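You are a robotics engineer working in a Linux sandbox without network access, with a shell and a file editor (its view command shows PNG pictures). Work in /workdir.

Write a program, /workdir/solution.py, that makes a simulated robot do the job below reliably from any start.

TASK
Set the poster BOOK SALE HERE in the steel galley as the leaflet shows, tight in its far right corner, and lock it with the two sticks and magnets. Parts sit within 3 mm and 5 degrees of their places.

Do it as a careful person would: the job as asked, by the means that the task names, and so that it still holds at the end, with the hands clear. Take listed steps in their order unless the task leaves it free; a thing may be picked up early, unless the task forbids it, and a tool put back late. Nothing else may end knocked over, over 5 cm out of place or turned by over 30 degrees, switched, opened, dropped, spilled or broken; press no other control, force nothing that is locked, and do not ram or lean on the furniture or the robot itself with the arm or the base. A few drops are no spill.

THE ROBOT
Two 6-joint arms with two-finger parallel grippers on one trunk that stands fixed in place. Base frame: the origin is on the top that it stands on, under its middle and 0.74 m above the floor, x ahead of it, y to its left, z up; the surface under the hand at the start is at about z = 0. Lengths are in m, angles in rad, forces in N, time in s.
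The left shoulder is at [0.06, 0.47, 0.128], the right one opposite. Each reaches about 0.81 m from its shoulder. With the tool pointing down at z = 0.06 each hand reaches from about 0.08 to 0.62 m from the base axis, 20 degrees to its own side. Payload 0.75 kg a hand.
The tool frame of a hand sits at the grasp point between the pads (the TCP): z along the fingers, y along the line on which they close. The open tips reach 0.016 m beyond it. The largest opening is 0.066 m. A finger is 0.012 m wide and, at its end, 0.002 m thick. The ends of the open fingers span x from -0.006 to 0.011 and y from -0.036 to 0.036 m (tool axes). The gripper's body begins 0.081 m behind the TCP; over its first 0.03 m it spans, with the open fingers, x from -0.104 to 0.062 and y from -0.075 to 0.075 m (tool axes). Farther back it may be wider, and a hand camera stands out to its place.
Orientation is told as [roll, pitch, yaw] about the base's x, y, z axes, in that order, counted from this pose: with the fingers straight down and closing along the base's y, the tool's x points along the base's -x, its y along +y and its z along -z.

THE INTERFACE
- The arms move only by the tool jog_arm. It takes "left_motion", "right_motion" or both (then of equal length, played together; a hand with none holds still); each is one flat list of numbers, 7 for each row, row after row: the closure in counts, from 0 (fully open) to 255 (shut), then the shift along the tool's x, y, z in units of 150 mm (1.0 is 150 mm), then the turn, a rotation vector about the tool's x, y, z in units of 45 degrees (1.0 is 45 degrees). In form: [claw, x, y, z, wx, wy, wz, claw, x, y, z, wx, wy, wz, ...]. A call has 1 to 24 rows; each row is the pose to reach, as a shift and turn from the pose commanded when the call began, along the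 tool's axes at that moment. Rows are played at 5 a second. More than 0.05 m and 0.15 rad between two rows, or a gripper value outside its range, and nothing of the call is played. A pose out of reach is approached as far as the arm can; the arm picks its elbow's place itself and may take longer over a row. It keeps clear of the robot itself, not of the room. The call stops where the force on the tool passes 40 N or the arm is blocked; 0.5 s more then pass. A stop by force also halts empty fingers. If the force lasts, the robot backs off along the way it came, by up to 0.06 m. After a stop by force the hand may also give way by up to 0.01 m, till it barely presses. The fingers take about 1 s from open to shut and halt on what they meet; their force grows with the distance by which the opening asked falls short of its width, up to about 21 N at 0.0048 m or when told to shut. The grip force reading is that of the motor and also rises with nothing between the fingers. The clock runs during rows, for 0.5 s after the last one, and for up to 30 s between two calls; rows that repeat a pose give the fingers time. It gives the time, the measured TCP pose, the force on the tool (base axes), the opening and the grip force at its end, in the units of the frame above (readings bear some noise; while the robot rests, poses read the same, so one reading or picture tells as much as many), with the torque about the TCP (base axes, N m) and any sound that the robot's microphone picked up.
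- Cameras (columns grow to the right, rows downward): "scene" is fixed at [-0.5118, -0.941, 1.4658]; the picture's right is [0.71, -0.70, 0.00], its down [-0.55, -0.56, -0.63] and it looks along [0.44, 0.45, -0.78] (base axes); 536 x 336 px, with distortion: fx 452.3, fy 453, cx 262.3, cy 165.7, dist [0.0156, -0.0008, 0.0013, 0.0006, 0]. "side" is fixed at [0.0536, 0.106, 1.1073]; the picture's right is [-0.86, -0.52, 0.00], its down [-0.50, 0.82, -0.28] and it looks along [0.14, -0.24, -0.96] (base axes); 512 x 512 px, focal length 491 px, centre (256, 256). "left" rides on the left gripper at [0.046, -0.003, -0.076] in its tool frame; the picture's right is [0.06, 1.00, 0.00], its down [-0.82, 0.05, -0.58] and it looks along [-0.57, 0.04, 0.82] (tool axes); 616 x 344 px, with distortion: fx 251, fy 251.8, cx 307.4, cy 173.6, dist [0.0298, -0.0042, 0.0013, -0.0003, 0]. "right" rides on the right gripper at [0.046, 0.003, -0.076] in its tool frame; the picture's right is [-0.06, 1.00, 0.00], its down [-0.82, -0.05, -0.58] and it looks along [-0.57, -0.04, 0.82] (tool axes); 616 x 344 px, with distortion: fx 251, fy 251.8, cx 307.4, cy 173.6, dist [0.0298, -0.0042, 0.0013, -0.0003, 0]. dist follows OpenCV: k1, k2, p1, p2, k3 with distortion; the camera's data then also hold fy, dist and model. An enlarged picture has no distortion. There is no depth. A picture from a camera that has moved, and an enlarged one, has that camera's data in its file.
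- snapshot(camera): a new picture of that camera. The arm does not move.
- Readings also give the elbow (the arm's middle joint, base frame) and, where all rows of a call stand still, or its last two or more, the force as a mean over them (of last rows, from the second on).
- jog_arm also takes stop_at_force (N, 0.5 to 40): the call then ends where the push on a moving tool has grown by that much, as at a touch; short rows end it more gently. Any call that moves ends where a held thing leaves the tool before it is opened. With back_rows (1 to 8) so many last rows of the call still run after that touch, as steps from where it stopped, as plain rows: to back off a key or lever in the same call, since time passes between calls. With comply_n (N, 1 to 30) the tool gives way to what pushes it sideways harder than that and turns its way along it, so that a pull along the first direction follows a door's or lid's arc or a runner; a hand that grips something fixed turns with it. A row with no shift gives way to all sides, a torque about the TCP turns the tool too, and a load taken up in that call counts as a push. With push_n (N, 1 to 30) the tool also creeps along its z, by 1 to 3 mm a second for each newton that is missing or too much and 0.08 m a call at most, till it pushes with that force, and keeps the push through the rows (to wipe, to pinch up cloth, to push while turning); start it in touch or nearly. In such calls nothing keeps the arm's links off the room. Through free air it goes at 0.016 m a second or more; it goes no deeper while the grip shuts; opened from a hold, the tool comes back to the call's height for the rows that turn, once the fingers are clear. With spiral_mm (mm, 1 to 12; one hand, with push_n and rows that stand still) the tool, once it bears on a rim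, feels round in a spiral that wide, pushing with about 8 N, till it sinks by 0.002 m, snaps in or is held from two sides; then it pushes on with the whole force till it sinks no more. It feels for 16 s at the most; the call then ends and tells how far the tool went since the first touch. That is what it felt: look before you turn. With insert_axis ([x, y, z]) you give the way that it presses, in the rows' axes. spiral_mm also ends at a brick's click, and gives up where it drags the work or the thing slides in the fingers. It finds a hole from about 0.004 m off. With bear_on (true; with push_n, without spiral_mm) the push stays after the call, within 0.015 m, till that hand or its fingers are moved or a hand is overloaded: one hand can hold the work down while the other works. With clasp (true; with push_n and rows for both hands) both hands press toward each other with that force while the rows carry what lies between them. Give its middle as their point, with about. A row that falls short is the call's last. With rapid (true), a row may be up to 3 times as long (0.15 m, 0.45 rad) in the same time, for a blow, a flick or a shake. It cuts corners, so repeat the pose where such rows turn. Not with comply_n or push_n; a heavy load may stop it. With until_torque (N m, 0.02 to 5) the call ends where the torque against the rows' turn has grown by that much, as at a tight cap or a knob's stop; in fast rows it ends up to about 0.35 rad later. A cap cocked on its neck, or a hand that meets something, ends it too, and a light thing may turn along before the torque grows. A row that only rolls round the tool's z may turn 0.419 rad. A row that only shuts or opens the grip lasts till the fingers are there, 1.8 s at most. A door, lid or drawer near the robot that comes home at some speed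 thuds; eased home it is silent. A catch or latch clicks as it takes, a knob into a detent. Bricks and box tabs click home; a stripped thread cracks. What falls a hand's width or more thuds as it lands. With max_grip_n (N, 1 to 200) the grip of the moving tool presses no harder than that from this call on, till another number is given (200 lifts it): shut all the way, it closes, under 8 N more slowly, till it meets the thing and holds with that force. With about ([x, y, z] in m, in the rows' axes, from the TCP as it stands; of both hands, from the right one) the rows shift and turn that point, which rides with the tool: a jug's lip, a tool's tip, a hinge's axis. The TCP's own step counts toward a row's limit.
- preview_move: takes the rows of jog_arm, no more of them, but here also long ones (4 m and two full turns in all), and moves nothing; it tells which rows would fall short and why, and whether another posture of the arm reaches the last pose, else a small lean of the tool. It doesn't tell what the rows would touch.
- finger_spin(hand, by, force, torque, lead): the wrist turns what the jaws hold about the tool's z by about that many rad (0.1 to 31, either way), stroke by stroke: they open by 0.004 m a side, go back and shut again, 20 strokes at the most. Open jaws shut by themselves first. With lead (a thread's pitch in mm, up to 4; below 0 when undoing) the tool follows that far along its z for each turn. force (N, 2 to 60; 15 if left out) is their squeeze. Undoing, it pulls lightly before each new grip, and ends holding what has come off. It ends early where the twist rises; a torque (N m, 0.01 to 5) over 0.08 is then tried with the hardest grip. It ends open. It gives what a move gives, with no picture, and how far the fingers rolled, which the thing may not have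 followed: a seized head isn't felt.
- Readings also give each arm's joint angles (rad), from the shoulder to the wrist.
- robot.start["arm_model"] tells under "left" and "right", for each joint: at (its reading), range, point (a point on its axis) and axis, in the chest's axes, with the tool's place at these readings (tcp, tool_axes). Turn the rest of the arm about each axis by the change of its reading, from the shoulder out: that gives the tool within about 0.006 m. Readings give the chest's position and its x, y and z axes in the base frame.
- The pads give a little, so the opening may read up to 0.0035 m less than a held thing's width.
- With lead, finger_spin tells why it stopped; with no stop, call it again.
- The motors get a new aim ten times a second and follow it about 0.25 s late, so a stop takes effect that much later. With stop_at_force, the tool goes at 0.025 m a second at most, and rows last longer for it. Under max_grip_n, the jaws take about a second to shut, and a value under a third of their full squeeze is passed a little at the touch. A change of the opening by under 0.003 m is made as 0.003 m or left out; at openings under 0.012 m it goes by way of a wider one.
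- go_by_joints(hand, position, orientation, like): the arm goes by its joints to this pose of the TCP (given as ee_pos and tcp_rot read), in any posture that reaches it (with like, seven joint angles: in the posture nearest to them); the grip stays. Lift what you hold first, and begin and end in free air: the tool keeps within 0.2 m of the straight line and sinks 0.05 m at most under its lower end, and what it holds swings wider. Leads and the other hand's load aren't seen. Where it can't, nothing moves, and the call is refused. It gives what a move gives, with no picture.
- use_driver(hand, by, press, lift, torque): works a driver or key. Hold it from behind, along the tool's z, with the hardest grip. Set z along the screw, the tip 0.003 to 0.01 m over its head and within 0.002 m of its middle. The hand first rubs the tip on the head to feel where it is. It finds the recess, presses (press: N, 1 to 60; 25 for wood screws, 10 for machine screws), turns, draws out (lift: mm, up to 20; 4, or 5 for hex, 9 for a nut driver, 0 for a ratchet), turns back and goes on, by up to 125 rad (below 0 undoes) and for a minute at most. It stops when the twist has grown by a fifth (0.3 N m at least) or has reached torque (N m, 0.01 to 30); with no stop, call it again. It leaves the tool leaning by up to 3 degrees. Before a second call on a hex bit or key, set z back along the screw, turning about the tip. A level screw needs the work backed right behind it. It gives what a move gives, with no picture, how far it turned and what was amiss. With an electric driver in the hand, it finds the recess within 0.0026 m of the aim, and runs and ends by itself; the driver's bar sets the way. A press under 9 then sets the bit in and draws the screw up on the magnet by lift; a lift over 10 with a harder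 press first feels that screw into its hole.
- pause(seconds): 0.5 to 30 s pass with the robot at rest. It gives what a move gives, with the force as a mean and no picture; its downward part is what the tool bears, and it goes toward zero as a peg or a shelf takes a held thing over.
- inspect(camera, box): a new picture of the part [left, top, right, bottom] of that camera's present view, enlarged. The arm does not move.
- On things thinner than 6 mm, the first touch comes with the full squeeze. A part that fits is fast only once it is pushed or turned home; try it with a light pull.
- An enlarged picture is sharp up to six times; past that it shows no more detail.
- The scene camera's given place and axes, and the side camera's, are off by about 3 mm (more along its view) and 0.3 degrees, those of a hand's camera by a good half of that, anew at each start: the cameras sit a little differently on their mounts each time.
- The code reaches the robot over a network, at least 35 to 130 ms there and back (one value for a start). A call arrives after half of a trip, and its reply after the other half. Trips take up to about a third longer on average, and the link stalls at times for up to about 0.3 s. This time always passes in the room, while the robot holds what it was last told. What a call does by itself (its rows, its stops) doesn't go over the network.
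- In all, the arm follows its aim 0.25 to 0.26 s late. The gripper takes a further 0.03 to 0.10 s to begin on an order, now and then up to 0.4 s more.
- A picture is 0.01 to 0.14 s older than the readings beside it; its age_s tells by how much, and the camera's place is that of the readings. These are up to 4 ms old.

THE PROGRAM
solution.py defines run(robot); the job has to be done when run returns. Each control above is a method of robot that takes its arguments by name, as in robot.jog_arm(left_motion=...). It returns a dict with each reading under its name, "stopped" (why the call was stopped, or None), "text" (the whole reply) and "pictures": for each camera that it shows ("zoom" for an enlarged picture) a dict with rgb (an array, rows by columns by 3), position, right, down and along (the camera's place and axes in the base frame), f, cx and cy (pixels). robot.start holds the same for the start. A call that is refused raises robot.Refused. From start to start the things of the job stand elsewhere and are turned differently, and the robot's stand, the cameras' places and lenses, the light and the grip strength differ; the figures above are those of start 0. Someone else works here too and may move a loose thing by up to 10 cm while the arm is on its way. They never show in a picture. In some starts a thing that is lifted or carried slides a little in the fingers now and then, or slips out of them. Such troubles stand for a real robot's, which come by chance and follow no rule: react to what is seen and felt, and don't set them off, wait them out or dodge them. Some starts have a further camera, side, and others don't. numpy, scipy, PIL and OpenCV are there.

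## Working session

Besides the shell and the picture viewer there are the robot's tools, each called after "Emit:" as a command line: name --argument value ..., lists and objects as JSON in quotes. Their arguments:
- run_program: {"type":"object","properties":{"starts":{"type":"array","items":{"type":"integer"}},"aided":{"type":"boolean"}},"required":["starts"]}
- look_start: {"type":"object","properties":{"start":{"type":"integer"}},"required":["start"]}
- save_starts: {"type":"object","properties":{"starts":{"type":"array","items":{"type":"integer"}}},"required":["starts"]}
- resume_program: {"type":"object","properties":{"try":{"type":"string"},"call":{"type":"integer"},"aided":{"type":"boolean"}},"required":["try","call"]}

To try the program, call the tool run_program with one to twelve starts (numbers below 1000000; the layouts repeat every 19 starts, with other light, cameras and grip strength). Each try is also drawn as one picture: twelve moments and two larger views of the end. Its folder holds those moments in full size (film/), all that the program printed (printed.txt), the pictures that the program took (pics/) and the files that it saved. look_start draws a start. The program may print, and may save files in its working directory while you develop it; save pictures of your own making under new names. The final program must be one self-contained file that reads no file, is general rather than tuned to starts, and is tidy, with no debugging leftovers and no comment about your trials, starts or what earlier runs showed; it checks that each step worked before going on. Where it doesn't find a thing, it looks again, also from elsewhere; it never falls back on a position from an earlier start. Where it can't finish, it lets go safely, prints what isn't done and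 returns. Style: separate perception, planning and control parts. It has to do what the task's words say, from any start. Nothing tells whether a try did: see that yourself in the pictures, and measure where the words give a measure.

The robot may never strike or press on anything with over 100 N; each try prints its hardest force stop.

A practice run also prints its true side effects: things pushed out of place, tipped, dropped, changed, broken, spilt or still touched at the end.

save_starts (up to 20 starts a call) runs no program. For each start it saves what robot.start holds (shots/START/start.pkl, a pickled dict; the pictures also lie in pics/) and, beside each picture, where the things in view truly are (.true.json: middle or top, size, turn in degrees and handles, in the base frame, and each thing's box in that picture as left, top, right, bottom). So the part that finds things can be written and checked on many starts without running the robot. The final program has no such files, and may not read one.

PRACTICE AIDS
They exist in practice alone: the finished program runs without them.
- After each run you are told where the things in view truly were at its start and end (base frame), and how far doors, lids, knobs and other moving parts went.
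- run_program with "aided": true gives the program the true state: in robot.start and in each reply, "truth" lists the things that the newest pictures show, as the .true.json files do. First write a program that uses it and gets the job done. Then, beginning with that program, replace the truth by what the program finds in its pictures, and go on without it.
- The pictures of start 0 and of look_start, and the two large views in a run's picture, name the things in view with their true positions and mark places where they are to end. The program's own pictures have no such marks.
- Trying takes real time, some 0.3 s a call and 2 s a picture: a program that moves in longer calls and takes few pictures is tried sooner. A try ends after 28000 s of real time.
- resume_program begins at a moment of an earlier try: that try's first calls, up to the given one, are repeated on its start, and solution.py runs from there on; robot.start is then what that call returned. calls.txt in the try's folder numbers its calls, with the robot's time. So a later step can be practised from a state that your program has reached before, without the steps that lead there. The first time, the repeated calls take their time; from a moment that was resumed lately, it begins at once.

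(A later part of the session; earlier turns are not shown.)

```bash
cd /workdir; wc -l src/*.py; cat src/6_planning.py
```

```text
   186 src/1_geometry.py
    44 src/2_glyphs.py
   180 src/3_shapes.py
   526 src/4_vision.py
   352 src/5_scene.py
   484 src/6_planning.py
   189 src/7_control.py
   393 src/8_job.py
  2354 total


# ======================================================================================
# Planning
# ======================================================================================

POSTER = ("BOOK", "SALE", "HERE")
FAR, RIGHT = EX, -EY  # in the galley's frame
HOVER = 48 * MM  # from how far above a grasp or a push the hand looks and comes down
MARGIN = 2.5 * MM  # the least room wanted beside a finger


@dataclass(eq=False)
class Slot:
    """A part's place in the galley's frame, and the directions in which it has to lie tight."""
    name: str
    kind: str
    T: np.ndarray
    tight: tuple


def leaflet_steps():
    """The slots in the order in which the leaflet fills them."""
    slots = []

    def add(name, kind, x, y, yaw, tight=(FAR, RIGHT)):
        place = np.array([x * MM, y * MM, -SHAPES[kind].corners[:, 2].min()])
        slots.append(Slot(name, kind, planar(place, yaw * DEG), tight))

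    for row, word in enumerate(POSTER):
        if row:
            add(f"the strip after {POSTER[row - 1]}", "strip", 4 - 50 * row, 60, 90)
        for i, letter in enumerate(word):
            add(f"letter {i + 1} ({letter}) of {word}", letter, -21 - 50 * row, 15 + 30 * i, -90)
    add("the foot stick", "foot stick", -152, 59, 90)
    add("the side stick", "side stick", -70, 130, 0)
    add("the foot magnet", "magnet", -173, 59, 90, (FAR,))
    add("the side magnet", "magnet", -70, 151, 0, (RIGHT,))
    return slots


def like_poses(kind, T):
    """The poses in which a part looks as it does at T."""
    return [T] if kind in GLYPHS and kind != "O" else [T, T @ planar((0, 0, 0), np.pi)]


def misfit(scene, slot, part):
    """The part's offset from the slot, in the galley's axes."""
    T = inv(scene.galley.T) @ part.T
    return min((offset(T, place) for place in like_poses(slot.kind, slot.T)), key=lambda d: norm(d[3:]))


def occupants(scene, slots):
    """For each slot, the part that lies flat in it or a short push away from it."""
    found = {}
    for slot in slots:
        best = 24 * MM
        for part in scene.parts:
            if part.kind == slot.kind and part not in found.values():
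                d = misfit(scene, slot, part)
                if norm(d[:2]) < best and abs(d[2]) < 3 * MM and norm(d[3:5]) < 8 * DEG and abs(d[5]) < 20 * DEG:
                    best, found[slot] = norm(d[:2]), part
    return found


def looseness(scene, slot, part, direction):
    """How far the part's hindmost corner has yet to go in that direction."""
    d = misfit(scene, slot, part)
    across = np.abs(np.cross(direction, EZ) @ slot.T[:3, :3]) @ part.shape.size
    return -d[:3] @ direction + abs(d[5]) * across / 4


def intruders(scene, slot, filled):
    """The parts that lie in the galley where the hand needs room for the slot."""
    points = apply(scene.galley.T @ slot.T, SHAPES[slot.kind].core)
    return [part for part in scene.parts if part not in filled.values() and scene.in_galley(part.centre, 15 * MM)
            and distance_to(points, [part]) < 28 * MM]


def tool_pose(tip, yaw, lean):
    """The tool with its fingertips at tip, its camera looking toward yaw and its fingers leaning that way."""
    R = expm(yaw * EZ) @ expm(-lean * EY) @ TOOL_DOWN
    return frame(R, tip - R @ FINGERTIP)


def finger_points():
    points = []
    for z in np.r_[16:-14:-2.5, -14:-73:-8] * MM:
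        ring = np.array([[np.interp(-z, -FINGER_RINGS[:, 0, 2], FINGER_RINGS[:, i, axis]) for axis in range(3)]
                         for i in (0, 1, 3, 2, 0)])
        for a, b in zip(ring, ring[1:]):
            count = int(np.ceil(norm(b - a) / (3 * MM if z > -14 * MM else 10 * MM)))
            points += list(np.linspace(a, b, count, endpoint=False))
    return np.array(points)


FINGER_POINTS = finger_points()
HAND_POINTS = np.vstack([box_surface(box, 16 * MM) for box in HAND_BOXES])


def distance_to(points, bodies):
    """The least distance from the points to the bodies and the robot's columns, up to 30 mm."""
    least = 30 * MM
    low, high = points.min(0) - least, points.max(0) + least
    for body in bodies:
        corners = body.corners()
        if (corners.max(0) > low).all() and (corners.min(0) < high).all():
            least = min(least, body.distance(points[points[:, 2] < corners[:, 2].max() + 30 * MM]))
    for x, y, radius, height in COLUMNS:
        if (low[:2] - radius < (x, y)).all() and (high[:2] + radius > (x, y)).all():
            least = min(least, np.maximum(norm(points[:, :2] - (x, y), axis=1) - radius, points[:, 2] - height).min())
    return least


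def shortfall(value, wanted):
    return (max(wanted - value, 0) / wanted) ** 2


def posture_cost(model, T):
    """Grows as the arm nears the end of its reach or of a joint's range; infinite beyond."""
    q = model.readings_for(T)
    if q is None:
        return np.inf
    stretch = model.stretch(model.pose(q))
    room = min((q - model.limits[:, 0]).min(), (model.limits[:, 1] - q).min(), q[4] - 0.15)
    if stretch > 0.589 or room < 0.09:
        return np.inf
    return 2 * (max(stretch - 0.53, 0) / 0.05) ** 3 + 2 * shortfall(room, 0.3)


def cheapest(options, first_cost, complete):
    """The cheapest plan that the robot allows; complete gives an option's plan, at no less than its first cost."""
    queue = [(first_cost(option), i, option, None) for i, option in enumerate(options)]
    heapq.heapify(queue)
    while queue and queue[0][0] < 60:
        cost, i, option, plan = heapq.heappop(queue)
        if plan is None:
            plan = complete(option, cost)
            heapq.heappush(queue, (plan.cost, i, option, plan))
        elif plan.is_allowed():
            return plan
    return None


@dataclass
class Grasp:
    """A way to hold a part: the tool's pose in the part's frame, and the part's width between the pads."""
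    T: np.ndarray
    width: float
    cost: float

    @property
    def lean(self):
        return np.arctan2(-self.T[2, 0], -self.T[2, 2])


def grasps_of(part):
    """Grasps from above; a bar is held off its middle, so that the camera sees both of its ends."""
    shape, centre = part.shape, 0.0
    if part.is_tumbled:
        yield from grasps_of_tumbled(part)
        return
    if shape.letter:
        ways, height, shifts = [(0, 42 * MM, 0), (np.pi / 2, 30 * MM, 1.5)], 11 * MM, {0: 0, -6: 0.7, 6: 0.7}
    elif shape.is_bar:
        ways, height, shifts = [(0, shape.size[1], 0)], 8.5 * MM, {0: 0, -12: 0.7, 25: 2.5, 50: 4}
        centre = 35 * MM - shape.size[0] / 2
    else:
        ways, height, shifts = [(0, 8 * MM, 0)], 19 * MM, {0: 0}
    for (yaw, width, cost), flip, lean, shift in itertools.product(ways, (0, np.pi), range(-28, 46, 7), shifts):
        tip = (centre + shift * MM) * expm((yaw + flip) * EZ)[:, 0] + (shape.corners[:, 2].min() + height) * EZ
        yield Grasp(tool_pose(tip, yaw + flip, lean * DEG), width, cost + shifts[shift] + (lean / 28) ** 2)


def grasps_of_tumbled(part):
    """Grasps across a lying bar, or along the axis about which a block or magnet can be rolled."""
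    level, box = frame(turn_toward(part.up, EZ)), part.shape.boxes[0]
    for axis, sign in itertools.product((1, 2) if part.shape.is_bar else (0, 1), (1, -1)):
        closing = sign * level[:3, axis]
        for lean in range(-35, 50, 7) if abs(closing[2]) < 0.1 else ():
            T = tool_pose(apply(level, box.mean(0)), np.arctan2(-closing[0], closing[1]), lean * DEG)
            shift = (part.shape.size[0] / 2 - 35 * MM) * np.sign(T[0, 0]) * EX if part.shape.is_bar else 3 * MM * T[:3, 2]
            yield Grasp(inv(level) @ shifted(T, shift), box[1, axis] - box[0, axis], (lean / 28) ** 2)


class Planner:
    """Chooses the hand, the grasp, the push and the route that leave the most room."""

    def __init__(self, scene, arms):
        self.scene, self.arms = scene, arms
        self.failures = []  # true tool poses at which a step did not work

    def finger_room(self, T, gap, obstacles):
        return distance_to(apply(T, np.vstack(on_both_fingers(FINGER_POINTS, gap))), obstacles)

    def hand_cost(self, T, gap, obstacles):
        """Grows as the hand's body nears anything, or the fingertips the ground."""
        hand, tips = apply(T, HAND_POINTS), apply(T, np.vstack(on_both_fingers(FINGER_RINGS[0], gap)))
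        room = min(distance_to(hand, obstacles), (hand[:, 2] - self.scene.level(hand)).min())
        above = (tips[:, 2] - self.scene.level(tips, 2 * MM)).min()
        return 16 * shortfall(room, 12 * MM) + 10 * shortfall(above, 3 * MM)

    def approach_cost(self, arm, hover):
        """Favours the hand that is there already, and what has not failed before."""
        def apart(A, B):
            d = offset(A, B)
            return norm(d[:3]) / 0.1 + norm(d[3:]) / 0.4

        return 0.8 * min(apart(hover, arm.pose), 1) + sum(2 * np.exp(-apart(hover, T)) for T in self.failures)

    # ---- carrying

    def transfer(self, parts, slot):
        """The best way to bring one of the parts to the slot, or first to set one upright."""
        upright = [part for part in parts if not part.is_tumbled]
        if not upright:
            return self.righting(parts[0])
        tight = [self.scene.galley.T[:3, :3] @ direction for direction in slot.tight]
        return self._bring(upright, like_poses(slot.kind, self.scene.galley.T @ slot.T), tight, 5)

    def righting(self, part):
        """The best way to roll a block or magnet nearly a quarter turn, or to pick up a bar for a handover."""
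        if part.shape.is_bar:
            return self._carry([part], [part.T], [])
        goals = [EZ] if part.up[2] > -0.9 else [EX, -EX, EY, -EY]
        turn = (84 if -0.9 < part.up[2] < -0.1 else 80) * DEG
        places = [T for goal in goals for T in self.free_spots(part, turn_toward(part.up, goal, turn) @ part.up)[:16]]
        return self._bring([part], places, [], 12)

    def handover(self, giver, load):
        """The pose at which a hand offers a lying bar, rolled by 45 degrees, and the other's plan to take it upright."""
        taker, ways = self.arms[1 - self.arms.index(giver)], []
        for x, flip in itertools.product((0.24, 0.3), (0 * EX, EX, EY, EZ)):
            bar = Body(load.kind, frame(expm(giver.model.side * 44 * DEG * EX), (x, 0, 0.12)))
            offer = bar.T @ frame(expm(np.pi * flip)) @ inv(load.T)
            for grasp in grasps_of(bar):
                take = bar.T @ grasp.T
                if grasp.cost == 0 and offer[2, 2] < 0 and offer[:3, 0] @ take[:3, 0] < 0:
                    cost = posture_cost(giver.model, offer) + posture_cost(taker.model, take)
                    hover = take @ frame(p=-HOVER * EZ)
                    ways.append((offer, Transfer(taker, cost, hover, bar, grasp, grasp.width + 30 * MM, bar.T, [])))
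        return min(ways, key=lambda way: way[1].cost)

    def _bring(self, parts, places, tight, fair_cost):
        """The best way to bring one of the parts to one of the places, at once or by way of a free spot."""
        best = self._carry(parts, places, tight)
        for spot in self.free_spots(parts[0])[:6] if best is None or best.cost > fair_cost else ():
            onward = self._carry([Body(parts[0].kind, spot)], places, tight, parts)
            first = onward and self._carry(parts, like_poses(parts[0].kind, spot), [])
            if first:
                first.cost += onward.cost + 3
                best = first if best is None or first.cost < best.cost else best
                if first.cost < fair_cost + 4:
                    break
        return best

    def set_aside(self, part):
        """The best way to take a part out of the galley."""
        spots = [T for T in self.free_spots(part) if not self.scene.in_galley(T[:3, 3])]
        return self._carry([part], spots[:8], [])

    def free_spots(self, part, up=None):
        """Poses for the part with room around it, lying as now or with that side up; the most central first."""
        scene, spots = self.scene, []
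        level = frame(turn_toward(part.up if up is None else up, EZ))
        corners = apply(level, part.shape.corners)
        around = box_surface(np.array([corners.min(0), corners.max(0)]), 10 * MM)
        yaws = (-90, 0, 90, 180) if part.shape.letter or part.is_tumbled else (90, 0)
        for x, y, yaw in itertools.product(np.arange(0.13, 0.46, 0.03), np.arange(-0.27, 0.28, 0.03), yaws):
            T = planar((x, y, scene.level(np.array([x, y, 0])) - corners[:, 2].min()), yaw * DEG)
            points = apply(T, around)
            flat = np.ptp(np.r_[scene.level(points, 8 * MM), scene.level(points, -8 * MM)]) == 0
            clings = part.kind == "magnet" and scene.in_galley(T[:3, 3])
            if flat and not clings and distance_to(points, scene.obstacles(part)) > 28 * MM:
                spots.append((np.hypot(x - 0.27, y) + 0.04 * (yaw != -90), T @ level))
        chosen = []
        for _, T in sorted(spots, key=lambda spot: spot[0]):
            if all(norm(offset(T, other) * [10, 10, 0, 0, 0, 1]) > 0.8 for other in chosen):
                chosen.append(T)
        return chosen

    def _carry(self, parts, places, tight, absent=()):
        reach = {}

        def reach_cost(arm, grasp, T):
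            key = (id(arm), id(grasp), id(T))
            if key not in reach:
                reach[key] = posture_cost(arm.model, shifted(T @ grasp.T, HOVER * EZ))
            return reach[key]

        def first_cost(option):
            arm, part, grasp, place = option
            if place[2, :3] @ grasp.T[:3, 2] > -0.55:
                return np.inf
            cost = grasp.cost + bool(tight) * (max(grasp.lean / DEG - 14, 0) / 8) ** 2 + reach_cost(arm, grasp, place)
            if cost < np.inf:
                cost += reach_cost(arm, grasp, part.T)
            if cost < np.inf:
                cost += self.approach_cost(arm, self.above(part, grasp))
            return cost

        def complete(option, cost):
            arm, part, grasp, place = option
            pick = part.T @ grasp.T
            room = self.finger_room(pick, grasp.width + 10 * MM, self.scene.obstacles(part, *absent))
            gap = min(grasp.width + np.clip(5 * MM + room, 6 * MM, 24 * MM), FULL_GAP)
            cost += 20 * shortfall((5 * MM + room) / 2, 6 * MM)
            cost += self.hand_cost(pick, gap, self.scene.obstacles(*absent))
            landing = self.landing(part, grasp, place, tight)
            return Transfer(arm, cost + landing.cost, self.above(part, grasp), part, grasp, gap, place, tight)

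        grasps = list(grasps_of(parts[0]))
        return cheapest(itertools.product(self.arms, parts, grasps, places), first_cost, complete)

    @staticmethod
    def above(part, grasp):
        return shifted(part.T @ grasp.T, HOVER * unit(part.T[:3, :3] @ part.up + EZ))

    def landing(self, part, grasp, place, tight):
        """How to set a held part down: slid home where no finger is in the way, else with room left for it."""
        closing = (place @ grasp.T)[:3, 1]
        blocked = sum((d for d in tight if abs(d @ closing) > 0.7 and part.kind != "magnet"), np.zeros(3))
        slide = sum(tight, np.zeros(3)) - blocked
        gap, obstacles = max(grasp.width + 6 * MM, 15 * MM), self.scene.obstacles(part)
        rest, room = None, -np.inf
        for standoff in np.array([10, 12, 14, 16, 19]) * MM:
            trial = shifted(place, -standoff * blocked)
            more = self.finger_room(trial @ grasp.T, gap, obstacles)
            if room < MARGIN + 0.5 * MM and more > room + 0.4 * MM:
                rest, room = trial, more
        cost = 12 * shortfall(room, MARGIN) + self.hand_cost(rest @ grasp.T, gap, obstacles)
        low = shifted(rest @ grasp.T, 4 * MM * EZ - (10 if part.shape.is_bar else 7) * MM * slide)
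        return SimpleNamespace(rest=rest, slide=slide, gap=gap, cost=cost, low=low, hover=shifted(low, 40 * MM * EZ))

    def landing_of(self, arm, load, plan):
        """The landing for the part as it now sits in the hand; where its place is ruled out, a free spot."""
        grasp = Grasp(inv(load.T), plan.grasp.width, 0)

        def priced(place, tight):
            landing = self.landing(plan.part, grasp, place, tight)
            landing.cost += posture_cost(arm.model, landing.hover)
            return landing

        best = priced(plan.place, plan.tight)
        best.cost += 20 * plan.setbacks ** 2
        if best.cost > 25:
            spots = [T for spot in self.free_spots(plan.part)[:16] for T in like_poses(load.kind, spot)]
            best = min([best] + [priced(spot, []) for spot in spots], key=lambda landing: landing.cost)
        return best

    # ---- pushing

    def push(self, slot, direction, filled):
        """The best way to push a slot's part tight, through the parts that lie behind it."""
        last = slot
        for other in filled:
            line = apply(inv(other.T), slot.T[:3, 3] + (other.T[:3, 3] - slot.T[:3, 3]) @ direction * direction)
            if (np.abs(line[:2]) < SHAPES[other.kind].size[:2] / 2).all() \
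                    and (other.T[:3, 3] - last.T[:3, 3]) @ direction < 0:
                last = other
        part, galley, sideways = filled[last], self.scene.galley.T, np.cross(EZ, direction)
        depth, width = (np.abs(d @ last.T[:3, :3]) @ part.shape.size for d in (direction, sideways))
        aside = np.clip((slot.T[:3, 3] - last.T[:3, 3]) @ sideways, *np.array([-1, 1]) * max(width / 2 - 30 * MM, 0))
        end = last.T[:3, 3] - depth / 2 * direction + (aside + misfit(self.scene, last, part)[:3] @ sideways) * sideways
        travel = (end - apply(inv(galley), part.corners())) @ direction
        height = (4.5 if part.shape.letter else 3.2) * MM
        end, forward = apply(galley, [*end[:2], height]), galley[:3, :3] @ direction
        start = end - (travel.max() + 7 * MM) * forward
        snug = galley[:3, :3] @ (sum(last.tight) @ sideways * sideways)
        widest = np.clip(width - 2 * abs(aside) - 14 * MM, 0, 60 * MM)

        def pose(tip, lean, gap):
            T = tool_pose(tip, np.arctan2(forward[1], forward[0]), lean * DEG)
            return shifted(T, 5 * MM * T[:3, 0] * [1, 1, 0] + 5 * MM * np.sin(lean * DEG) * EZ)

        def first_cost(option):
            arm, lean, gap = option
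            hover = shifted(pose(start, lean, gap), HOVER * EZ)
            return (max(posture_cost(arm.model, hover), posture_cost(arm.model, pose(end, lean, gap)))
                    + ((lean - 27) / 15) ** 2 + 1 - gap / max(widest, MM) + self.approach_cost(arm, hover))

        def complete(option, cost):
            arm, lean, gap = option
            first, final = pose(start, lean, gap), pose(end + MM * snug, lean, gap)
            moving = [filled[slot], part]
            room = min(self.finger_room(first, gap, self.scene.obstacles()),
                       self.finger_room(shifted(final, -4 * MM * forward), gap, self.scene.obstacles(*moving)))
            cost += 8 * shortfall(room, 3.5 * MM) + self.hand_cost(first, gap, self.scene.obstacles())
            return Push(arm, cost, shifted(first, HOVER * EZ), {each: filled[each] for each in (slot, last)},
                        forward, first, final, gap)

        gaps = {0.0} | {gap for gap in (widest, 0.6 * widest) if gap > 13 * MM}
        return cheapest(itertools.product(self.arms, range(22, 47, 4), gaps), first_cost, complete)

    # ---- looking and travelling

    def viewpoint(self, arm, point, height, yaw, lean):
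        """A pose for a picture of the point, drawn toward the shoulder till it is in easy reach."""
        ahead = expm(yaw * EZ)[:, 0]
        tip = np.r_[point[:2], height] + (0.02 - height * np.tan(max(lean, 0))) * ahead
        inward = unit((arm.model.shoulder + 0.2 * EX - tip) * [1, 1, 0])
        for step in np.arange(0, 0.25, 0.02):
            T = tool_pose(tip + step * inward, yaw, lean)
            if posture_cost(arm.model, T) < 1 and distance_to(apply(T, HAND_POINTS), self.scene.obstacles()) > 25 * MM:
                return T
        return None

    def inspection(self, point, attempt):
        """A close look down on the point, from another side at each attempt."""
        looks = []
        for arm, yaw, lean in itertools.product(self.arms, (0, 90, -90, 180), (-20, 0)):
            T = self.viewpoint(arm, point, 0.085, yaw * DEG, lean * DEG)
            if T is not None:
                astray = norm((apply(T, FINGERTIP) - point)[:2])
                looks.append(Look(arm, (astray / 0.03) ** 2 + lean / 40 + self.approach_cost(arm, T), T))
        return sorted(looks, key=lambda look: look.cost)[attempt % min(len(looks), 6)] if looks else None

    def route(self, arm, goal, load=None):
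        """Poses from the arm's own to the goal, above the parts and around the leaflet and the mast."""
        model, obstacles = arm.model, self.scene.obstacles()
        points = np.vstack([HAND_POINTS[::3], *on_both_fingers(FINGER_RINGS.reshape(-1, 3), arm.gap)])
        if load:
            points = np.vstack([points, apply(load.T, load.shape.corners)])
        safe = max([part.corners()[:, 2].max() for part in self.scene.parts] + [0.034]) + 17 * MM

        def raised(T):
            return shifted(T, max(safe - apply(T, points)[:, 2].min(), 0) * EZ)

        ends = [raised(arm.pose), raised(goal)]
        a, b = (model.readings_for(T) for T in ends)
        if a is None or b is None:
            return None
        rough = [model.true_pose(q) for q in np.linspace(a, b, 7)]
        steps = np.abs([offset(A, B) for A, B in zip(rough, rough[1:])])
        count = int(6 * max(norm(steps[:, :3], axis=1).max() / 0.04, norm(steps[:, 3:], axis=1).max() / 0.135)) + 1
        best = (-np.inf, None)
        for bend in np.array([0, -30, 30, -60, 60, -100, 100]) * MM:
            way = [raised(shifted(model.true_pose(a + share * (b - a)), bend * np.sin(np.pi * share) * EX))
                   for share in np.arange(1, count) / count]
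            if all(model.readings_for(T) is not None for T in way):
                room = min([distance_to(apply(T, points), obstacles) for T in way] + [15 * MM])
                best = max(best, (room, [ends[0], *way, ends[1], goal]), key=lambda pair: pair[0])
                if room >= 15 * MM:
                    break
        return best[1]


@dataclass
class Look:
    arm: "Arm"
    cost: float
    hover: np.ndarray

    def is_allowed(self):
        return True


@dataclass
class Transfer(Look):
    part: Body
    grasp: Grasp
    gap: float
    place: np.ndarray
    tight: list
    setbacks: int = 0

    def is_allowed(self):
        """Close to the robot's body, the robot itself is asked whether the hand can get to the part."""
        pick = self.part.T @ self.grasp.T
        points = np.vstack([HAND_POINTS, *on_both_fingers(FINGER_POINTS, FULL_GAP)])
        return distance_to(apply(pick, points), []) > 28 * MM or self.arm.can_descend(pick, self.hover, self.gap)

    @property
    def is_nudge(self):
        return norm(offset(self.part.T, self.place) * [1, 1, 1, 0.05, 0.05, 0.05]) < 10 * MM


@dataclass
class Push(Look):
    parts: dict
    direction: np.ndarray
    start: np.ndarray
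    end: np.ndarray
    gap: float
```

```bash
cd /workdir; cat src/8_job.py
```

```text
# ======================================================================================
# The job
# ======================================================================================

class Stuck(Exception):
    """The job cannot be finished."""


class Job:
    """Looks, does the first step of the leaflet that is not yet right, and looks again."""

    TIGHT, STILL_TIGHT, ALLOWED = 1.2 * MM, 1.9 * MM, 2.6 * MM

    def __init__(self, robot):
        self.arms = [Arm(robot, "right"), Arm(robot, "left")]
        self.scene = Scene()
        self.planner = Planner(self.scene, self.arms)
        self.slots = leaflet_steps()
        self.done = set()
        self.tries = Counter()
        self.carrying = None  # the transfer under way
        self.load = None  # the held part, in the tool frame
        self.looked_from = None  # the hand and the pose of the latest look, while nothing has moved since
        self.approaches = 0
        self.surveyed = False
        self.reached = 0  # how many of the slots have been right so far

    # ---- moving about and looking

    def travel(self, arm, goal, gap=None):
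        self.looked_from = None
        if arm.command is None:
            arm.take_command()
        if norm(offset(goal, arm.pose) * [1, 1, 0.5, 0.1, 0.1, 0.1]) > 0.08:
            arm.model.local_fix = np.eye(4)
        route = self.planner.route(arm, goal, self.load)
        if route is None:
            raise Interrupted("no route")
        if route[0][2, 3] > arm.pose[2, 3] + 10 * MM:
            arm.follow(route[:1])
        arm.follow(route[1:], gap)

    def park(self, arm):
        home = tool_pose(arm.model.shoulder + [0.2, 0, 0.06], 0, 0)
        if norm(offset(home, arm.pose)[:3]) > 0.04:
            self.travel(arm, home, FULL_GAP)

    def go(self, arm, goal):
        """Brings one hand to a pose, with the other out of its way."""
        self.park(self.arms[1 - self.arms.index(arm)])
        self.travel(arm, goal, None if self.load else FULL_GAP)

    def look(self, arm):
        arm.model.local_fix = np.eye(4)
        view = arm.shoot().view()
        expected = view.T
        if self.load:
            self.scene.measure_load(view, arm.pose, self.load)
        emptied = [slot for slot in self.slots if slot in self.done and slot not in self.filled()]
        self.scene.observe(view, [Body(slot.kind, self.scene.galley.T @ slot.T) for slot in emptied])
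        arm.model.local_fix = view.T @ inv(expected)
        self.looked_from = arm

    def visit(self, arm, viewpoints):
        """Goes to each (point, height, yaw, lean) in turn that the hand can reach."""
        for point, height, yaw, lean in viewpoints:
            pose = self.planner.viewpoint(arm, point, height, yaw * DEG, lean * DEG)
            if pose is not None:
                self.go(arm, pose)
                yield arm

    @staticmethod
    def sweep(arm, x, facing, height):
        side = arm.model.side
        return [(np.array([x, side * y]), height, facing * side, -10) for y in np.arange(0.56, -0.05, -0.075)]

    def survey(self):
        """Finds the galley, learns the arms' errors on it, and finds the parts."""
        for height in (0.235, 0.2, 0.27):
            surveys = [self.photograph(arm, height) for arm in self.arms]
            if all(surveys) and calibrate(self.scene, surveys):
                break
            self.scene.galley = None
            for arm in self.arms:
                arm.model.errors = np.zeros(12)
        else:
            raise Stuck("the galley is not to be found")
        shots = [shot for shots in surveys for shot in shots]
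        self.scene.find_leaflet(shot.view() for shot in shots)
        for shot in shots:
            self.scene.observe(shot.view())
        self.scene.lost.clear()
        self.surveyed = True

    def photograph(self, arm, height):
        """Pictures of a hand's half of the table and of the galley from all sides; none if no galley shows."""
        shots, side = [], arm.model.side
        for x in (0.3, 0.42, 0.18):
            shots += [arm.shoot() for _ in self.visit(arm, self.sweep(arm, x, -90, height))][::-1]
            galley, quality = find_galley(shot.view() for shot in shots)
            if quality > 0.2:
                break
        else:
            return []
        middle = apply(galley, [-DEPTH * MM / 2, WIDTH * MM / 2, 0])
        around = [(middle, 0.13, -90 * side, 5), (middle + 0.05 * EX, 0.08, -80 * side, 30),
                  (middle + 0.06 * EX, 0.09, 0, 25), (middle, 0.15, 0, -10), (middle, 0.11, 90 * side, -20)]
        shots[3:3] = [arm.shoot() for _ in self.visit(arm, around)]
        tips = [(View(shot.picture, arm.model.mount, shot.gap), shot.gap) for shot in shots[:10]]
        arm.model.mount = shifted(arm.model.mount, measure_mount(tips))
        return shots

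    def search_near(self, part):
        """Looks all round the place from which a part has gone."""
        for arm in sorted(self.arms, key=lambda arm: norm(arm.model.shoulder - part.centre))[:1]:
            ways = [(0, 0, 0.12), (0, 0, 0.2), (-0.08, 0, 0.17), (0, 0.09, 0.17), (0.08, 0, 0.17), (0, -0.09, 0.17)]
            facing = -60 * arm.model.side
            for _ in self.visit(arm, [(part.centre + [dx, dy, 0], height, facing * (i % 2), -5)
                                      for i, (dx, dy, height) in enumerate(ways)]):
                self.look(arm)
                if part not in self.scene.lost:
                    return
        self.scene.lost.remove(part)

    def search_everywhere(self, kind):
        """Goes over the table again, lower and from elsewhere, till a loose part of that kind shows."""
        self.scene.wanted = kind
        for x, facing in ((0.18, -90), (0.42, -90), (0.3, 90), (0.5, 0), (0.3, 0), (0.12, 0)):
            for arm in self.arms:
                for _ in self.visit(arm, self.sweep(arm, x, facing, 0.15)):
                    self.look(arm)
                    if self.loose(kind):
                        self.scene.wanted = None
                        return
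        raise Stuck(f"no {kind} is to be found")

    # ---- what is to be done next

    def filled(self):
        return occupants(self.scene, self.slots[:self.reached + 1])

    def loose(self, kind):
        placed = self.filled().values()
        return [part for part in self.scene.parts if part.kind == kind and part not in placed]

    def next_plan(self):
        """The first slot that is not known to be right and a plan for it; no slot when all are."""
        for number, slot in enumerate(self.slots):
            if number > self.reached:
                self.reached = number
                if slot.kind == "magnet" and self.slots[number - 1].kind != "magnet":
                    self.scene.doubt_everything()
                    return self.next_plan()
            filled = self.filled()
            part, looks = filled.get(slot), self.tries[slot, "look"]
            fault = "missing" if part is None else self.fault(slot, part)
            unsure = part and np.trace(part.cov[:2, :2]) > (1.8 * MM) ** 2
            if looks < 3 and (slot in self.done if fault else unsure):
                return slot, self.planner.inspection(apply(self.scene.galley.T, slot.T[:3, 3]), looks)
            if fault:
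                self.done.discard(slot)
                return slot, self.remedy(slot, filled, fault)
            if unsure:
                part.cov = spread(1, 0.5, 1, 1)
            self.tries[slot, "look"] = 0
            self.done.add(slot)
        if self.reached < len(self.slots):
            self.reached = len(self.slots)
            self.scene.doubt_everything()
            return self.next_plan()
        return None, None

    def fault(self, slot, part):
        """What is amiss with the part in the slot, if anything."""
        pushes = self.tries[slot, "push"]
        limit = self.STILL_TIGHT if slot in self.done else self.TIGHT
        if pushes >= 4 or self.tries[slot, "all"] >= 8:
            limit = self.ALLOWED
        if max(looseness(self.scene, slot, part, direction) for direction in slot.tight) > limit:
            return "loose" if pushes < 7 else "astray"
        sideways = norm(np.cross(slot.tight[0], misfit(self.scene, slot, part)[:3] * [1, 1, 0]))
        return "astray" if len(slot.tight) == 1 and sideways > limit + 0.3 * MM else None

    def remedy(self, slot, filled, fault):
        if fault == "loose":
            direction = max(slot.tight, key=lambda direction: looseness(self.scene, slot, filled[slot], direction))
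            return self.planner.push(slot, direction, filled)
        if fault == "astray":
            return self.planner.transfer([filled[slot]], slot)
        in_the_way = intruders(self.scene, slot, filled)
        if len(in_the_way) == 1 and in_the_way[0].kind == slot.kind:
            return self.planner.transfer(in_the_way, slot)
        if in_the_way:
            return min(filter(None, map(self.planner.set_aside, in_the_way)), key=lambda plan: plan.cost, default=None)
        if not self.loose(slot.kind):
            self.search_everywhere(slot.kind)
        return self.planner.transfer(self.loose(slot.kind), slot)

    # ---- doing it

    def pick(self, plan):
        plan.arm.descend(plan.part.T @ plan.grasp.T, plan.hover, plan.gap)
        self.take_hold(plan)
        self.scene.parts.remove(plan.part)
        plan.arm.follow([plan.hover])

    def take_hold(self, plan):
        arm = plan.arm
        arm.grip(0)
        if not -5 * MM < arm.gap - plan.grasp.width < 3 * MM:
            arm.grip(plan.gap)
            raise Interrupted("the grasp missed")
        miss = arm.miss(plan.part.T @ plan.grasp.T) @ arm.pose[:3, :3]
        self.load = Body(plan.part.kind, shifted(inv(plan.grasp.T), -miss * [1, 0, 1]))
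        self.carrying = plan

    def hand_over(self):
        """Passes a lying bar to the other hand, which holds it by the faces that are to be its sides."""
        giver, load = self.carrying.arm, self.load
        self.look(giver)
        offer, plan = self.planner.handover(giver, load)
        self.go(giver, offer)
        self.check_load()
        taker, bar = plan.arm, plan.part
        self.travel(taker, plan.hover @ frame(p=-1.5 * HOVER * EZ), FULL_GAP)
        taker.reach(plan.hover, 3 * MM)
        seen = Body(bar.kind, bar.T, spread(4, 4, 2, 2))
        fit_alone(taker.shoot().view(), seen, [], 8)
        if seen.score > 0.6:
            bar.T = seen.T
        taker.descend(bar.T @ plan.grasp.T, plan.hover, plan.gap)
        self.take_hold(plan)
        giver.grip(plan.gap)
        giver.follow([giver.pose @ frame(p=-2 * HOVER * EZ)])
        bar.T = planar(bar.centre, 0)
        plan.setbacks = 9  # it goes to a free spot

    def deliver(self):
        """Carries the held part over its place, looks at both, and sets it down."""
        plan, load, arm = self.carrying, self.load, self.carrying.arm
        for attempt in range(4):
            landing = self.planner.landing_of(arm, load, plan)
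            if attempt and norm(offset(landing.hover, arm.pose) * [1, 1, 0.5, 0.1, 0.1, 0.1]) < 15 * MM:
                break
            self.go(arm, landing.hover)
            self.check_load()
            grasped = load.T
            self.look(arm)
            if plan.is_nudge and norm(offset(load.T, grasped) * [1, 1, 1, 0.05, 0.05, 0.05]) < 5 * MM:
                load.T = grasped  # the arm errs alike in lifting and in setting down on the same spot
        plan.setbacks += 1
        arm.descend(landing.low, landing.hover)
        self.check_load()
        home = shifted(landing.rest @ inv(load.T), 2 * MM * landing.slide)
        arm.follow([shifted(home, 2.5 * MM * EZ), shifted(home, -2 * MM * EZ)], force=landing.slide - EZ, pace=6 * MM)
        self.let_go(landing.rest, landing.gap)
        self.withdraw(arm)

    def check_load(self):
        if self.carrying.arm.gap < self.carrying.grasp.width - 5.5 * MM:
            raise Interrupted("the part has slipped out")

    def let_go(self, T, gap):
        part, arm = self.carrying.part, self.carrying.arm
        part.T, part.cov = T, spread(2, 0.5, 1, 2)
        part.T = part.squared()
        self.scene.parts.append(part)
        self.scene.disturb(part.corners())
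        self.carrying = self.load = None
        arm.grip(gap)

    def push(self, slot, plan):
        arm = plan.arm
        arm.descend(plan.start, plan.hover, plan.gap)
        force = min(1 + self.tries[slot, "push"], 4) + 5 * any(each.kind == "magnet" for each in plan.parts)
        arm.follow([shifted(plan.end, 1.5 * MM * plan.direction)], force=force * plan.direction, pace=7 * MM)
        for each, part in plan.parts.items():
            along = self.scene.galley.T[:3, :3] @ misfit(self.scene, each, part)[:3] @ plan.direction
            part.T, part.cov = shifted(part.T, -along * plan.direction), spread(2, 0.5, 1, 3)
        self.scene.disturb(np.vstack([part.corners() for part in plan.parts.values()]))
        self.withdraw(arm, -6 * MM * plan.direction)

    def withdraw(self, arm, back=np.zeros(3)):
        """Lifts the hand off the work, opens it and looks at the result."""
        clear = shifted(arm.pose, back)
        arm.follow([clear, shifted(clear, 25 * MM * EZ), shifted(clear, HOVER * EZ)])
        arm.grip(FULL_GAP)
        self.look(arm)

    def step(self):
        """Does one thing toward the goal; tells whether the goal is reached."""
        if not self.surveyed:
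            self.survey()
        elif self.load and self.load.shape.is_bar and self.carrying.part.is_tumbled:
            self.hand_over()
        elif self.load:
            self.deliver()
        elif self.scene.lost:
            self.search_near(self.scene.lost[0])
        else:
            slot, plan = self.next_plan()
            if slot is None:
                return True
            if plan is None or self.tries[slot, "all"] > 30:
                raise Stuck(f"no way was found to set {slot.name}")
            self.carry_out(slot, plan)
        return False

    def carry_out(self, slot, plan):
        """Goes above the work and looks; acts only on a plan that was made from such a look."""
        near = norm(offset(plan.hover, plan.arm.pose) * [1, 1, 0.5, 0.1, 0.1, 0.1]) < 25 * MM
        is_look = type(plan) is Look
        try:
            if is_look or not (near and self.looked_from is plan.arm):
                self.approaches += 1
                self.tries[slot, "all"] += self.approaches > 4
                self.tries[slot, "look"] += is_look
                self.go(plan.arm, plan.hover)
                self.look(plan.arm)
                return
            self.approaches, self.looked_from = 0, None
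            self.tries[slot, "all"] += 1
            self.tries[slot, "push"] = self.tries[slot, "push"] + 1 if isinstance(plan, Push) else 0
            self.tries[slot, "look"] = 0
            if isinstance(plan, Push):
                self.push(slot, plan)
            else:
                self.pick(plan)
        except Interrupted:
            self.planner.failures.append(plan.hover)
            raise

    def recover(self):
        """After a setback: brings the hands up, and finds out what they hold and what has changed."""
        for arm in self.arms:
            low = arm.pose[2, 3] < 0.06
            if low:
                self.scene.disturb(apply(arm.pose, FINGERTIP)[None])
            if arm.command is None:
                arm.take_command()
            elif low:
                arm.follow([shifted(arm.pose, HOVER * EZ)])
            holder = self.carrying and self.carrying.arm is arm
            if holder and arm.gap < self.carrying.grasp.width - 5.5 * MM:
                self.carrying.part.T = arm.pose @ self.load.T
                self.scene.lose(self.carrying.part)
                self.carrying = self.load = None
            elif holder or not (low and self.surveyed):
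                continue
            arm.grip(FULL_GAP)
            self.look(arm)

    def work(self):
        setbacks, shaken = 0, True
        for _ in range(600):
            try:
                if shaken:
                    self.recover()
                shaken = False
                if self.step():
                    return
            except Interrupted as reason:
                print("Setback:", reason)
                setbacks, shaken = setbacks + 1, True
                if setbacks > 40:
                    break
        raise Stuck("too many tries")

    def retire(self):
        """Sets down what is still held, on a free spot, and draws the hands back."""
        for _ in range(4):
            try:
                self.recover()
                if self.load:
                    self.carrying.setbacks = 9
                    self.deliver()
                for arm in self.arms:
                    self.park(arm)
                return
            except Interrupted as reason:
                print("Setback:", reason)


def run(robot):
    job = Job(robot)
    try:
        job.work()
        print("The poster is set and locked.")
    except Stuck as reason:
        print(f"Stopped: {reason}. Not done:", ", ".join(slot.name for slot in job.slots if slot not in job.done))
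    job.retire()
```

```bash
cd /workdir; cat src/7_control.py
```

```text
# ======================================================================================
# Control
# ======================================================================================

class Interrupted(Exception):
    """A move was stopped, or cannot be made."""


def closure(gap):
    return int(round(255 * np.clip(1 - gap / FULL_GAP, 0, 1)))


class JointLag:
    """How far each soft joint rests from its command: it sags, and friction holds it back. Learns as the arm moves."""

    STIFFNESS = np.array([140, 115, 190, 40, 70, 19])  # N m per rad

    def __init__(self):
        # Per joint, in mrad: sag per m of gravity's lever, friction, friction per m of that lever, a constant.
        self.weights = np.array([[0, 3.2, 0, 0], [34.8, 7, 19.5, 0], [16.3, 0, 22, 0], [120, 2.8, 0, 0],
                                 [60, 4.5, 0, 0], [0, 4, 0, 0]]) * 1e-3
        doubt = np.array([[0, 1, 0, 0.5], [4, 2, 4, 2], [3, 2, 4, 2], [60, 1, 30, 1], [60, 1, 30, 1], [0, 1, 0, 1]])
        self.covs = np.array([np.diag((row * 1e-3) ** 2) for row in doubt])

    @staticmethod
    def _terms(model, q, directions):
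        T, axes, points = model.chain(q)
        levers = np.array([(np.cross(mass - points, -EZ) * axes).sum(1) for mass in (points[2], points[4], T[:3, 3])])
        levers[0, 2:] = 0
        lever = np.array([0.3, 1, 0.3]) @ levers
        return np.c_[lever, -directions, -directions * np.abs(lever), np.ones(6)]

    def command(self, model, q, directions, force):
        """The pose to command for the joints to come to q in these directions, pushing with that force."""
        lag = (self._terms(model, q, directions) * self.weights).sum(1)
        torques = model.jacobian(q, apply(model.pose(q), FINGERTIP))[:3].T @ force
        return model.pose(q - lag + torques / self.STIFFNESS)

    def learn(self, model, q, directions, miss):
        terms = self._terms(model, q, directions)
        for j in np.flatnonzero((np.abs(directions) == 1) & (np.abs(miss) < 0.02)):
            cov = self.covs[j] + np.diag([0, 1e-8, 1e-8, 2e-8])
            gain = cov @ terms[j] / (terms[j] @ cov @ terms[j] + 0.002 ** 2)
            self.weights[j] += gain * miss[j]
            self.covs[j] = cov - np.outer(gain, terms[j] @ cov)


class Arm:
    """Moves one arm to true poses and takes pictures with its camera."""

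    ROW_SHIFT, ROW_TURN, ROWS_PER_CALL = 0.048, 0.145, 24

    def __init__(self, robot, hand):
        self.robot, self.hand = robot, hand
        self.model, self.lag = ArmModel(hand, robot.start), JointLag()
        self._read(robot.start)
        camera = camera_pose(robot.start["pictures"][hand])
        self.model.read_mount = self.model.mount = inv(self.model.pose(self.q)) @ camera
        self.command, self.directions, self.claw = None, np.zeros(6), 0

    @property
    def pose(self):
        return self.model.true_pose(self.q)

    def _read(self, reply):
        R = Rotation.from_euler("xyz", reply[f"{self.hand}_tcp_rot"]).as_matrix() @ TOOL_DOWN
        q = self.model.solve(frame(R, reply[f"{self.hand}_ee_pos"]))
        self.q = np.array(reply[f"{self.hand}_joint angles"])[ArmModel.JOINTS] if q is None else q
        self.gap = reply[f"{self.hand}_finger_gap"]

    def shoot(self):
        picture = self.robot.snapshot(camera=self.hand)["pictures"][self.hand]
        q = self.model.solve(camera_pose(picture) @ inv(self.model.read_mount))
        self.q = self.q if q is None else q
        return Shot(picture, self.model, self.q, self.gap)

    def _motion(self, commands, claws):
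        steps = [inv(self.command) @ T for T in commands]
        rows = [[claw, *step[:3, 3] / 0.15, *logm(step[:3, :3]) / (45 * DEG)] for claw, step in zip(claws, steps)]
        return {f"{self.hand}_motion": np.ravel(rows).round(6).tolist()}

    def _play(self, commands):
        """Plays commanded poses as rows, with more rows between them where they lie too far apart."""
        poses = [self.command]
        for T in commands:
            last, d = poses[-1], offset(T, poses[-1])
            count = int(max(norm(d[:3]) / self.ROW_SHIFT, norm(d[3:]) / self.ROW_TURN)) + 1
            poses += [moved(last, d * (i + 1) / count) for i in range(count)]
        for batch in np.array_split(poses[1:], -(-(len(poses) - 1) // self.ROWS_PER_CALL)):
            try:
                reply = self.robot.jog_arm(**self._motion(batch, [self.claw] * len(batch)))
            except self.robot.Refused as refusal:
                raise Interrupted(str(refusal)) from refusal
            self._read(reply)
            self.command = frame(orthonormal(batch[-1][:3, :3]), batch[-1][:3, 3])
            if reply["stopped"] or "out of reach" in reply["text"]:
                self.command = None
                raise Interrupted(reply["stopped"] or "a move fell short")

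    def can_descend(self, T, hover, gap):
        """Whether the robot would let the hand come down from hover to T, with a little to spare toward the shoulder."""
        spare = 3 * MM * unit((self.model.shoulder - T[:3, 3]) * [1, 1, 0])
        angles = [self.model.readings_for(shifted(pose, spare)) for pose in (hover, T)]
        if any(q is None for q in angles):
            return False
        way = [*np.linspace(self.q, angles[0], 7)[1:], angles[1]]
        commands = [self.lag.command(self.model, q, np.zeros(6), np.zeros(3)) for q in way]
        try:
            reply = self.robot.preview_move(**self._motion(commands, [0] * 6 + [closure(gap)]))
        except self.robot.Refused:
            return True
        return not {"6", "7"} & set(re.findall(r"\d+", reply["text"].split("(")[0]))

    def take_command(self):
        """Makes the commanded pose known: rises into free air, then goes there by the joints."""
        self.directions = np.zeros(6)
        here = self.model.pose(self.q)
        rise = max(0.075 - self.pose[2, 3], 0)
        if rise > 5 * MM:
            self.command = here
            try:
                self._play([shifted(here, (rise + 10 * MM) * EZ)])
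            except Interrupted:
                pass
        target = self.lag.command(self.model, self.q, self.directions, np.zeros(3))
        angles = Rotation.from_matrix(target[:3, :3] @ TOOL_DOWN).as_euler("xyz")
        self.command = None
        try:
            reply = self.robot.go_by_joints(hand=self.hand, position=target[:3, 3].tolist(),
                                            orientation=angles.tolist(), like=np.insert(self.q, 2, 0).tolist())
        except self.robot.Refused as refusal:
            raise Interrupted(str(refusal)) from refusal
        self._read(reply)
        self.command = target

    def grip(self, gap):
        self.claw = closure(gap)
        self._play([self.command])

    def follow(self, poses, gap=None, force=None, pace=0.042):
        """Moves along straight lines through the poses, pace a row; with a force, it ends in touch and presses."""
        if gap is not None:
            self.claw = closure(gap)
        model, none = self.model, np.zeros(3)
        way = [self.pose]
        for T in poses:
            last, d = way[-1], offset(T, way[-1])
            count = int(np.ceil(max(norm(d[:3]) / pace, norm(d[3:]) / 0.14) - 0.02))
            way += [moved(last, d * (i + 1) / count) for i in range(count)]
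        if len(way) > 1 and norm(offset(way[-1], way[-2]) * [1, 1, 1, 0.3, 0.3, 0.3]) > 12 * MM:
            way.insert(-1, moved(way[-2], 0.75 * offset(way[-1], way[-2])))
        angles = [self.q] + [model.readings_for(T) for T in way[1:]]
        if any(q is None for q in angles):
            raise Interrupted("out of reach")
        commands, directions = [self.command], np.zeros(6)
        for before, q in zip(angles, angles[1:]):
            directions = np.clip((q - before) / 0.002, -1, 1)
            preload = self.lag.command(model, before, directions, none)
            if norm(offset(preload, commands[-1])[:3]) > 5 * MM:
                commands.append(preload)
            commands.append(self.lag.command(model, q, directions, none))
        commands.append(self.lag.command(model, angles[-1], directions, none if force is None else force))
        if force is not None:
            commands.append(commands[-1])
        commands.append(self.lag.command(model, angles[-1], np.zeros(6), none))
        self._play(commands[1:])
        if force is None and norm(self.miss(way[-1])) < 6 * MM:
            self.lag.learn(model, self.q, directions, self.q - angles[-1])

    def miss(self, T):
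        """How far the fingertips are from where they would be at T."""
        return apply(self.pose, FINGERTIP) - apply(T, FINGERTIP)

    def reach(self, T, tolerance, gap=None):
        """Goes straight to a pose and corrects till the fingertips are within the tolerance, or nearly."""
        for attempt in range(4):
            self.follow([T], gap)
            miss = norm(self.miss(T))
            if (miss < tolerance and norm(offset(T, self.pose)[3:]) < DEG) or (attempt and miss > 6 * MM):
                break
        if miss > tolerance + 3 * MM:
            raise Interrupted("something is in the hand's way")

    def descend(self, T, hover, gap=None):
        """Comes down from above, lining up first where the fingers are still clear of everything."""
        self.reach(moved(T, 0.5 * offset(hover, T)), 2.5 * MM, gap)
        self.reach(T, 1.5 * MM)
```

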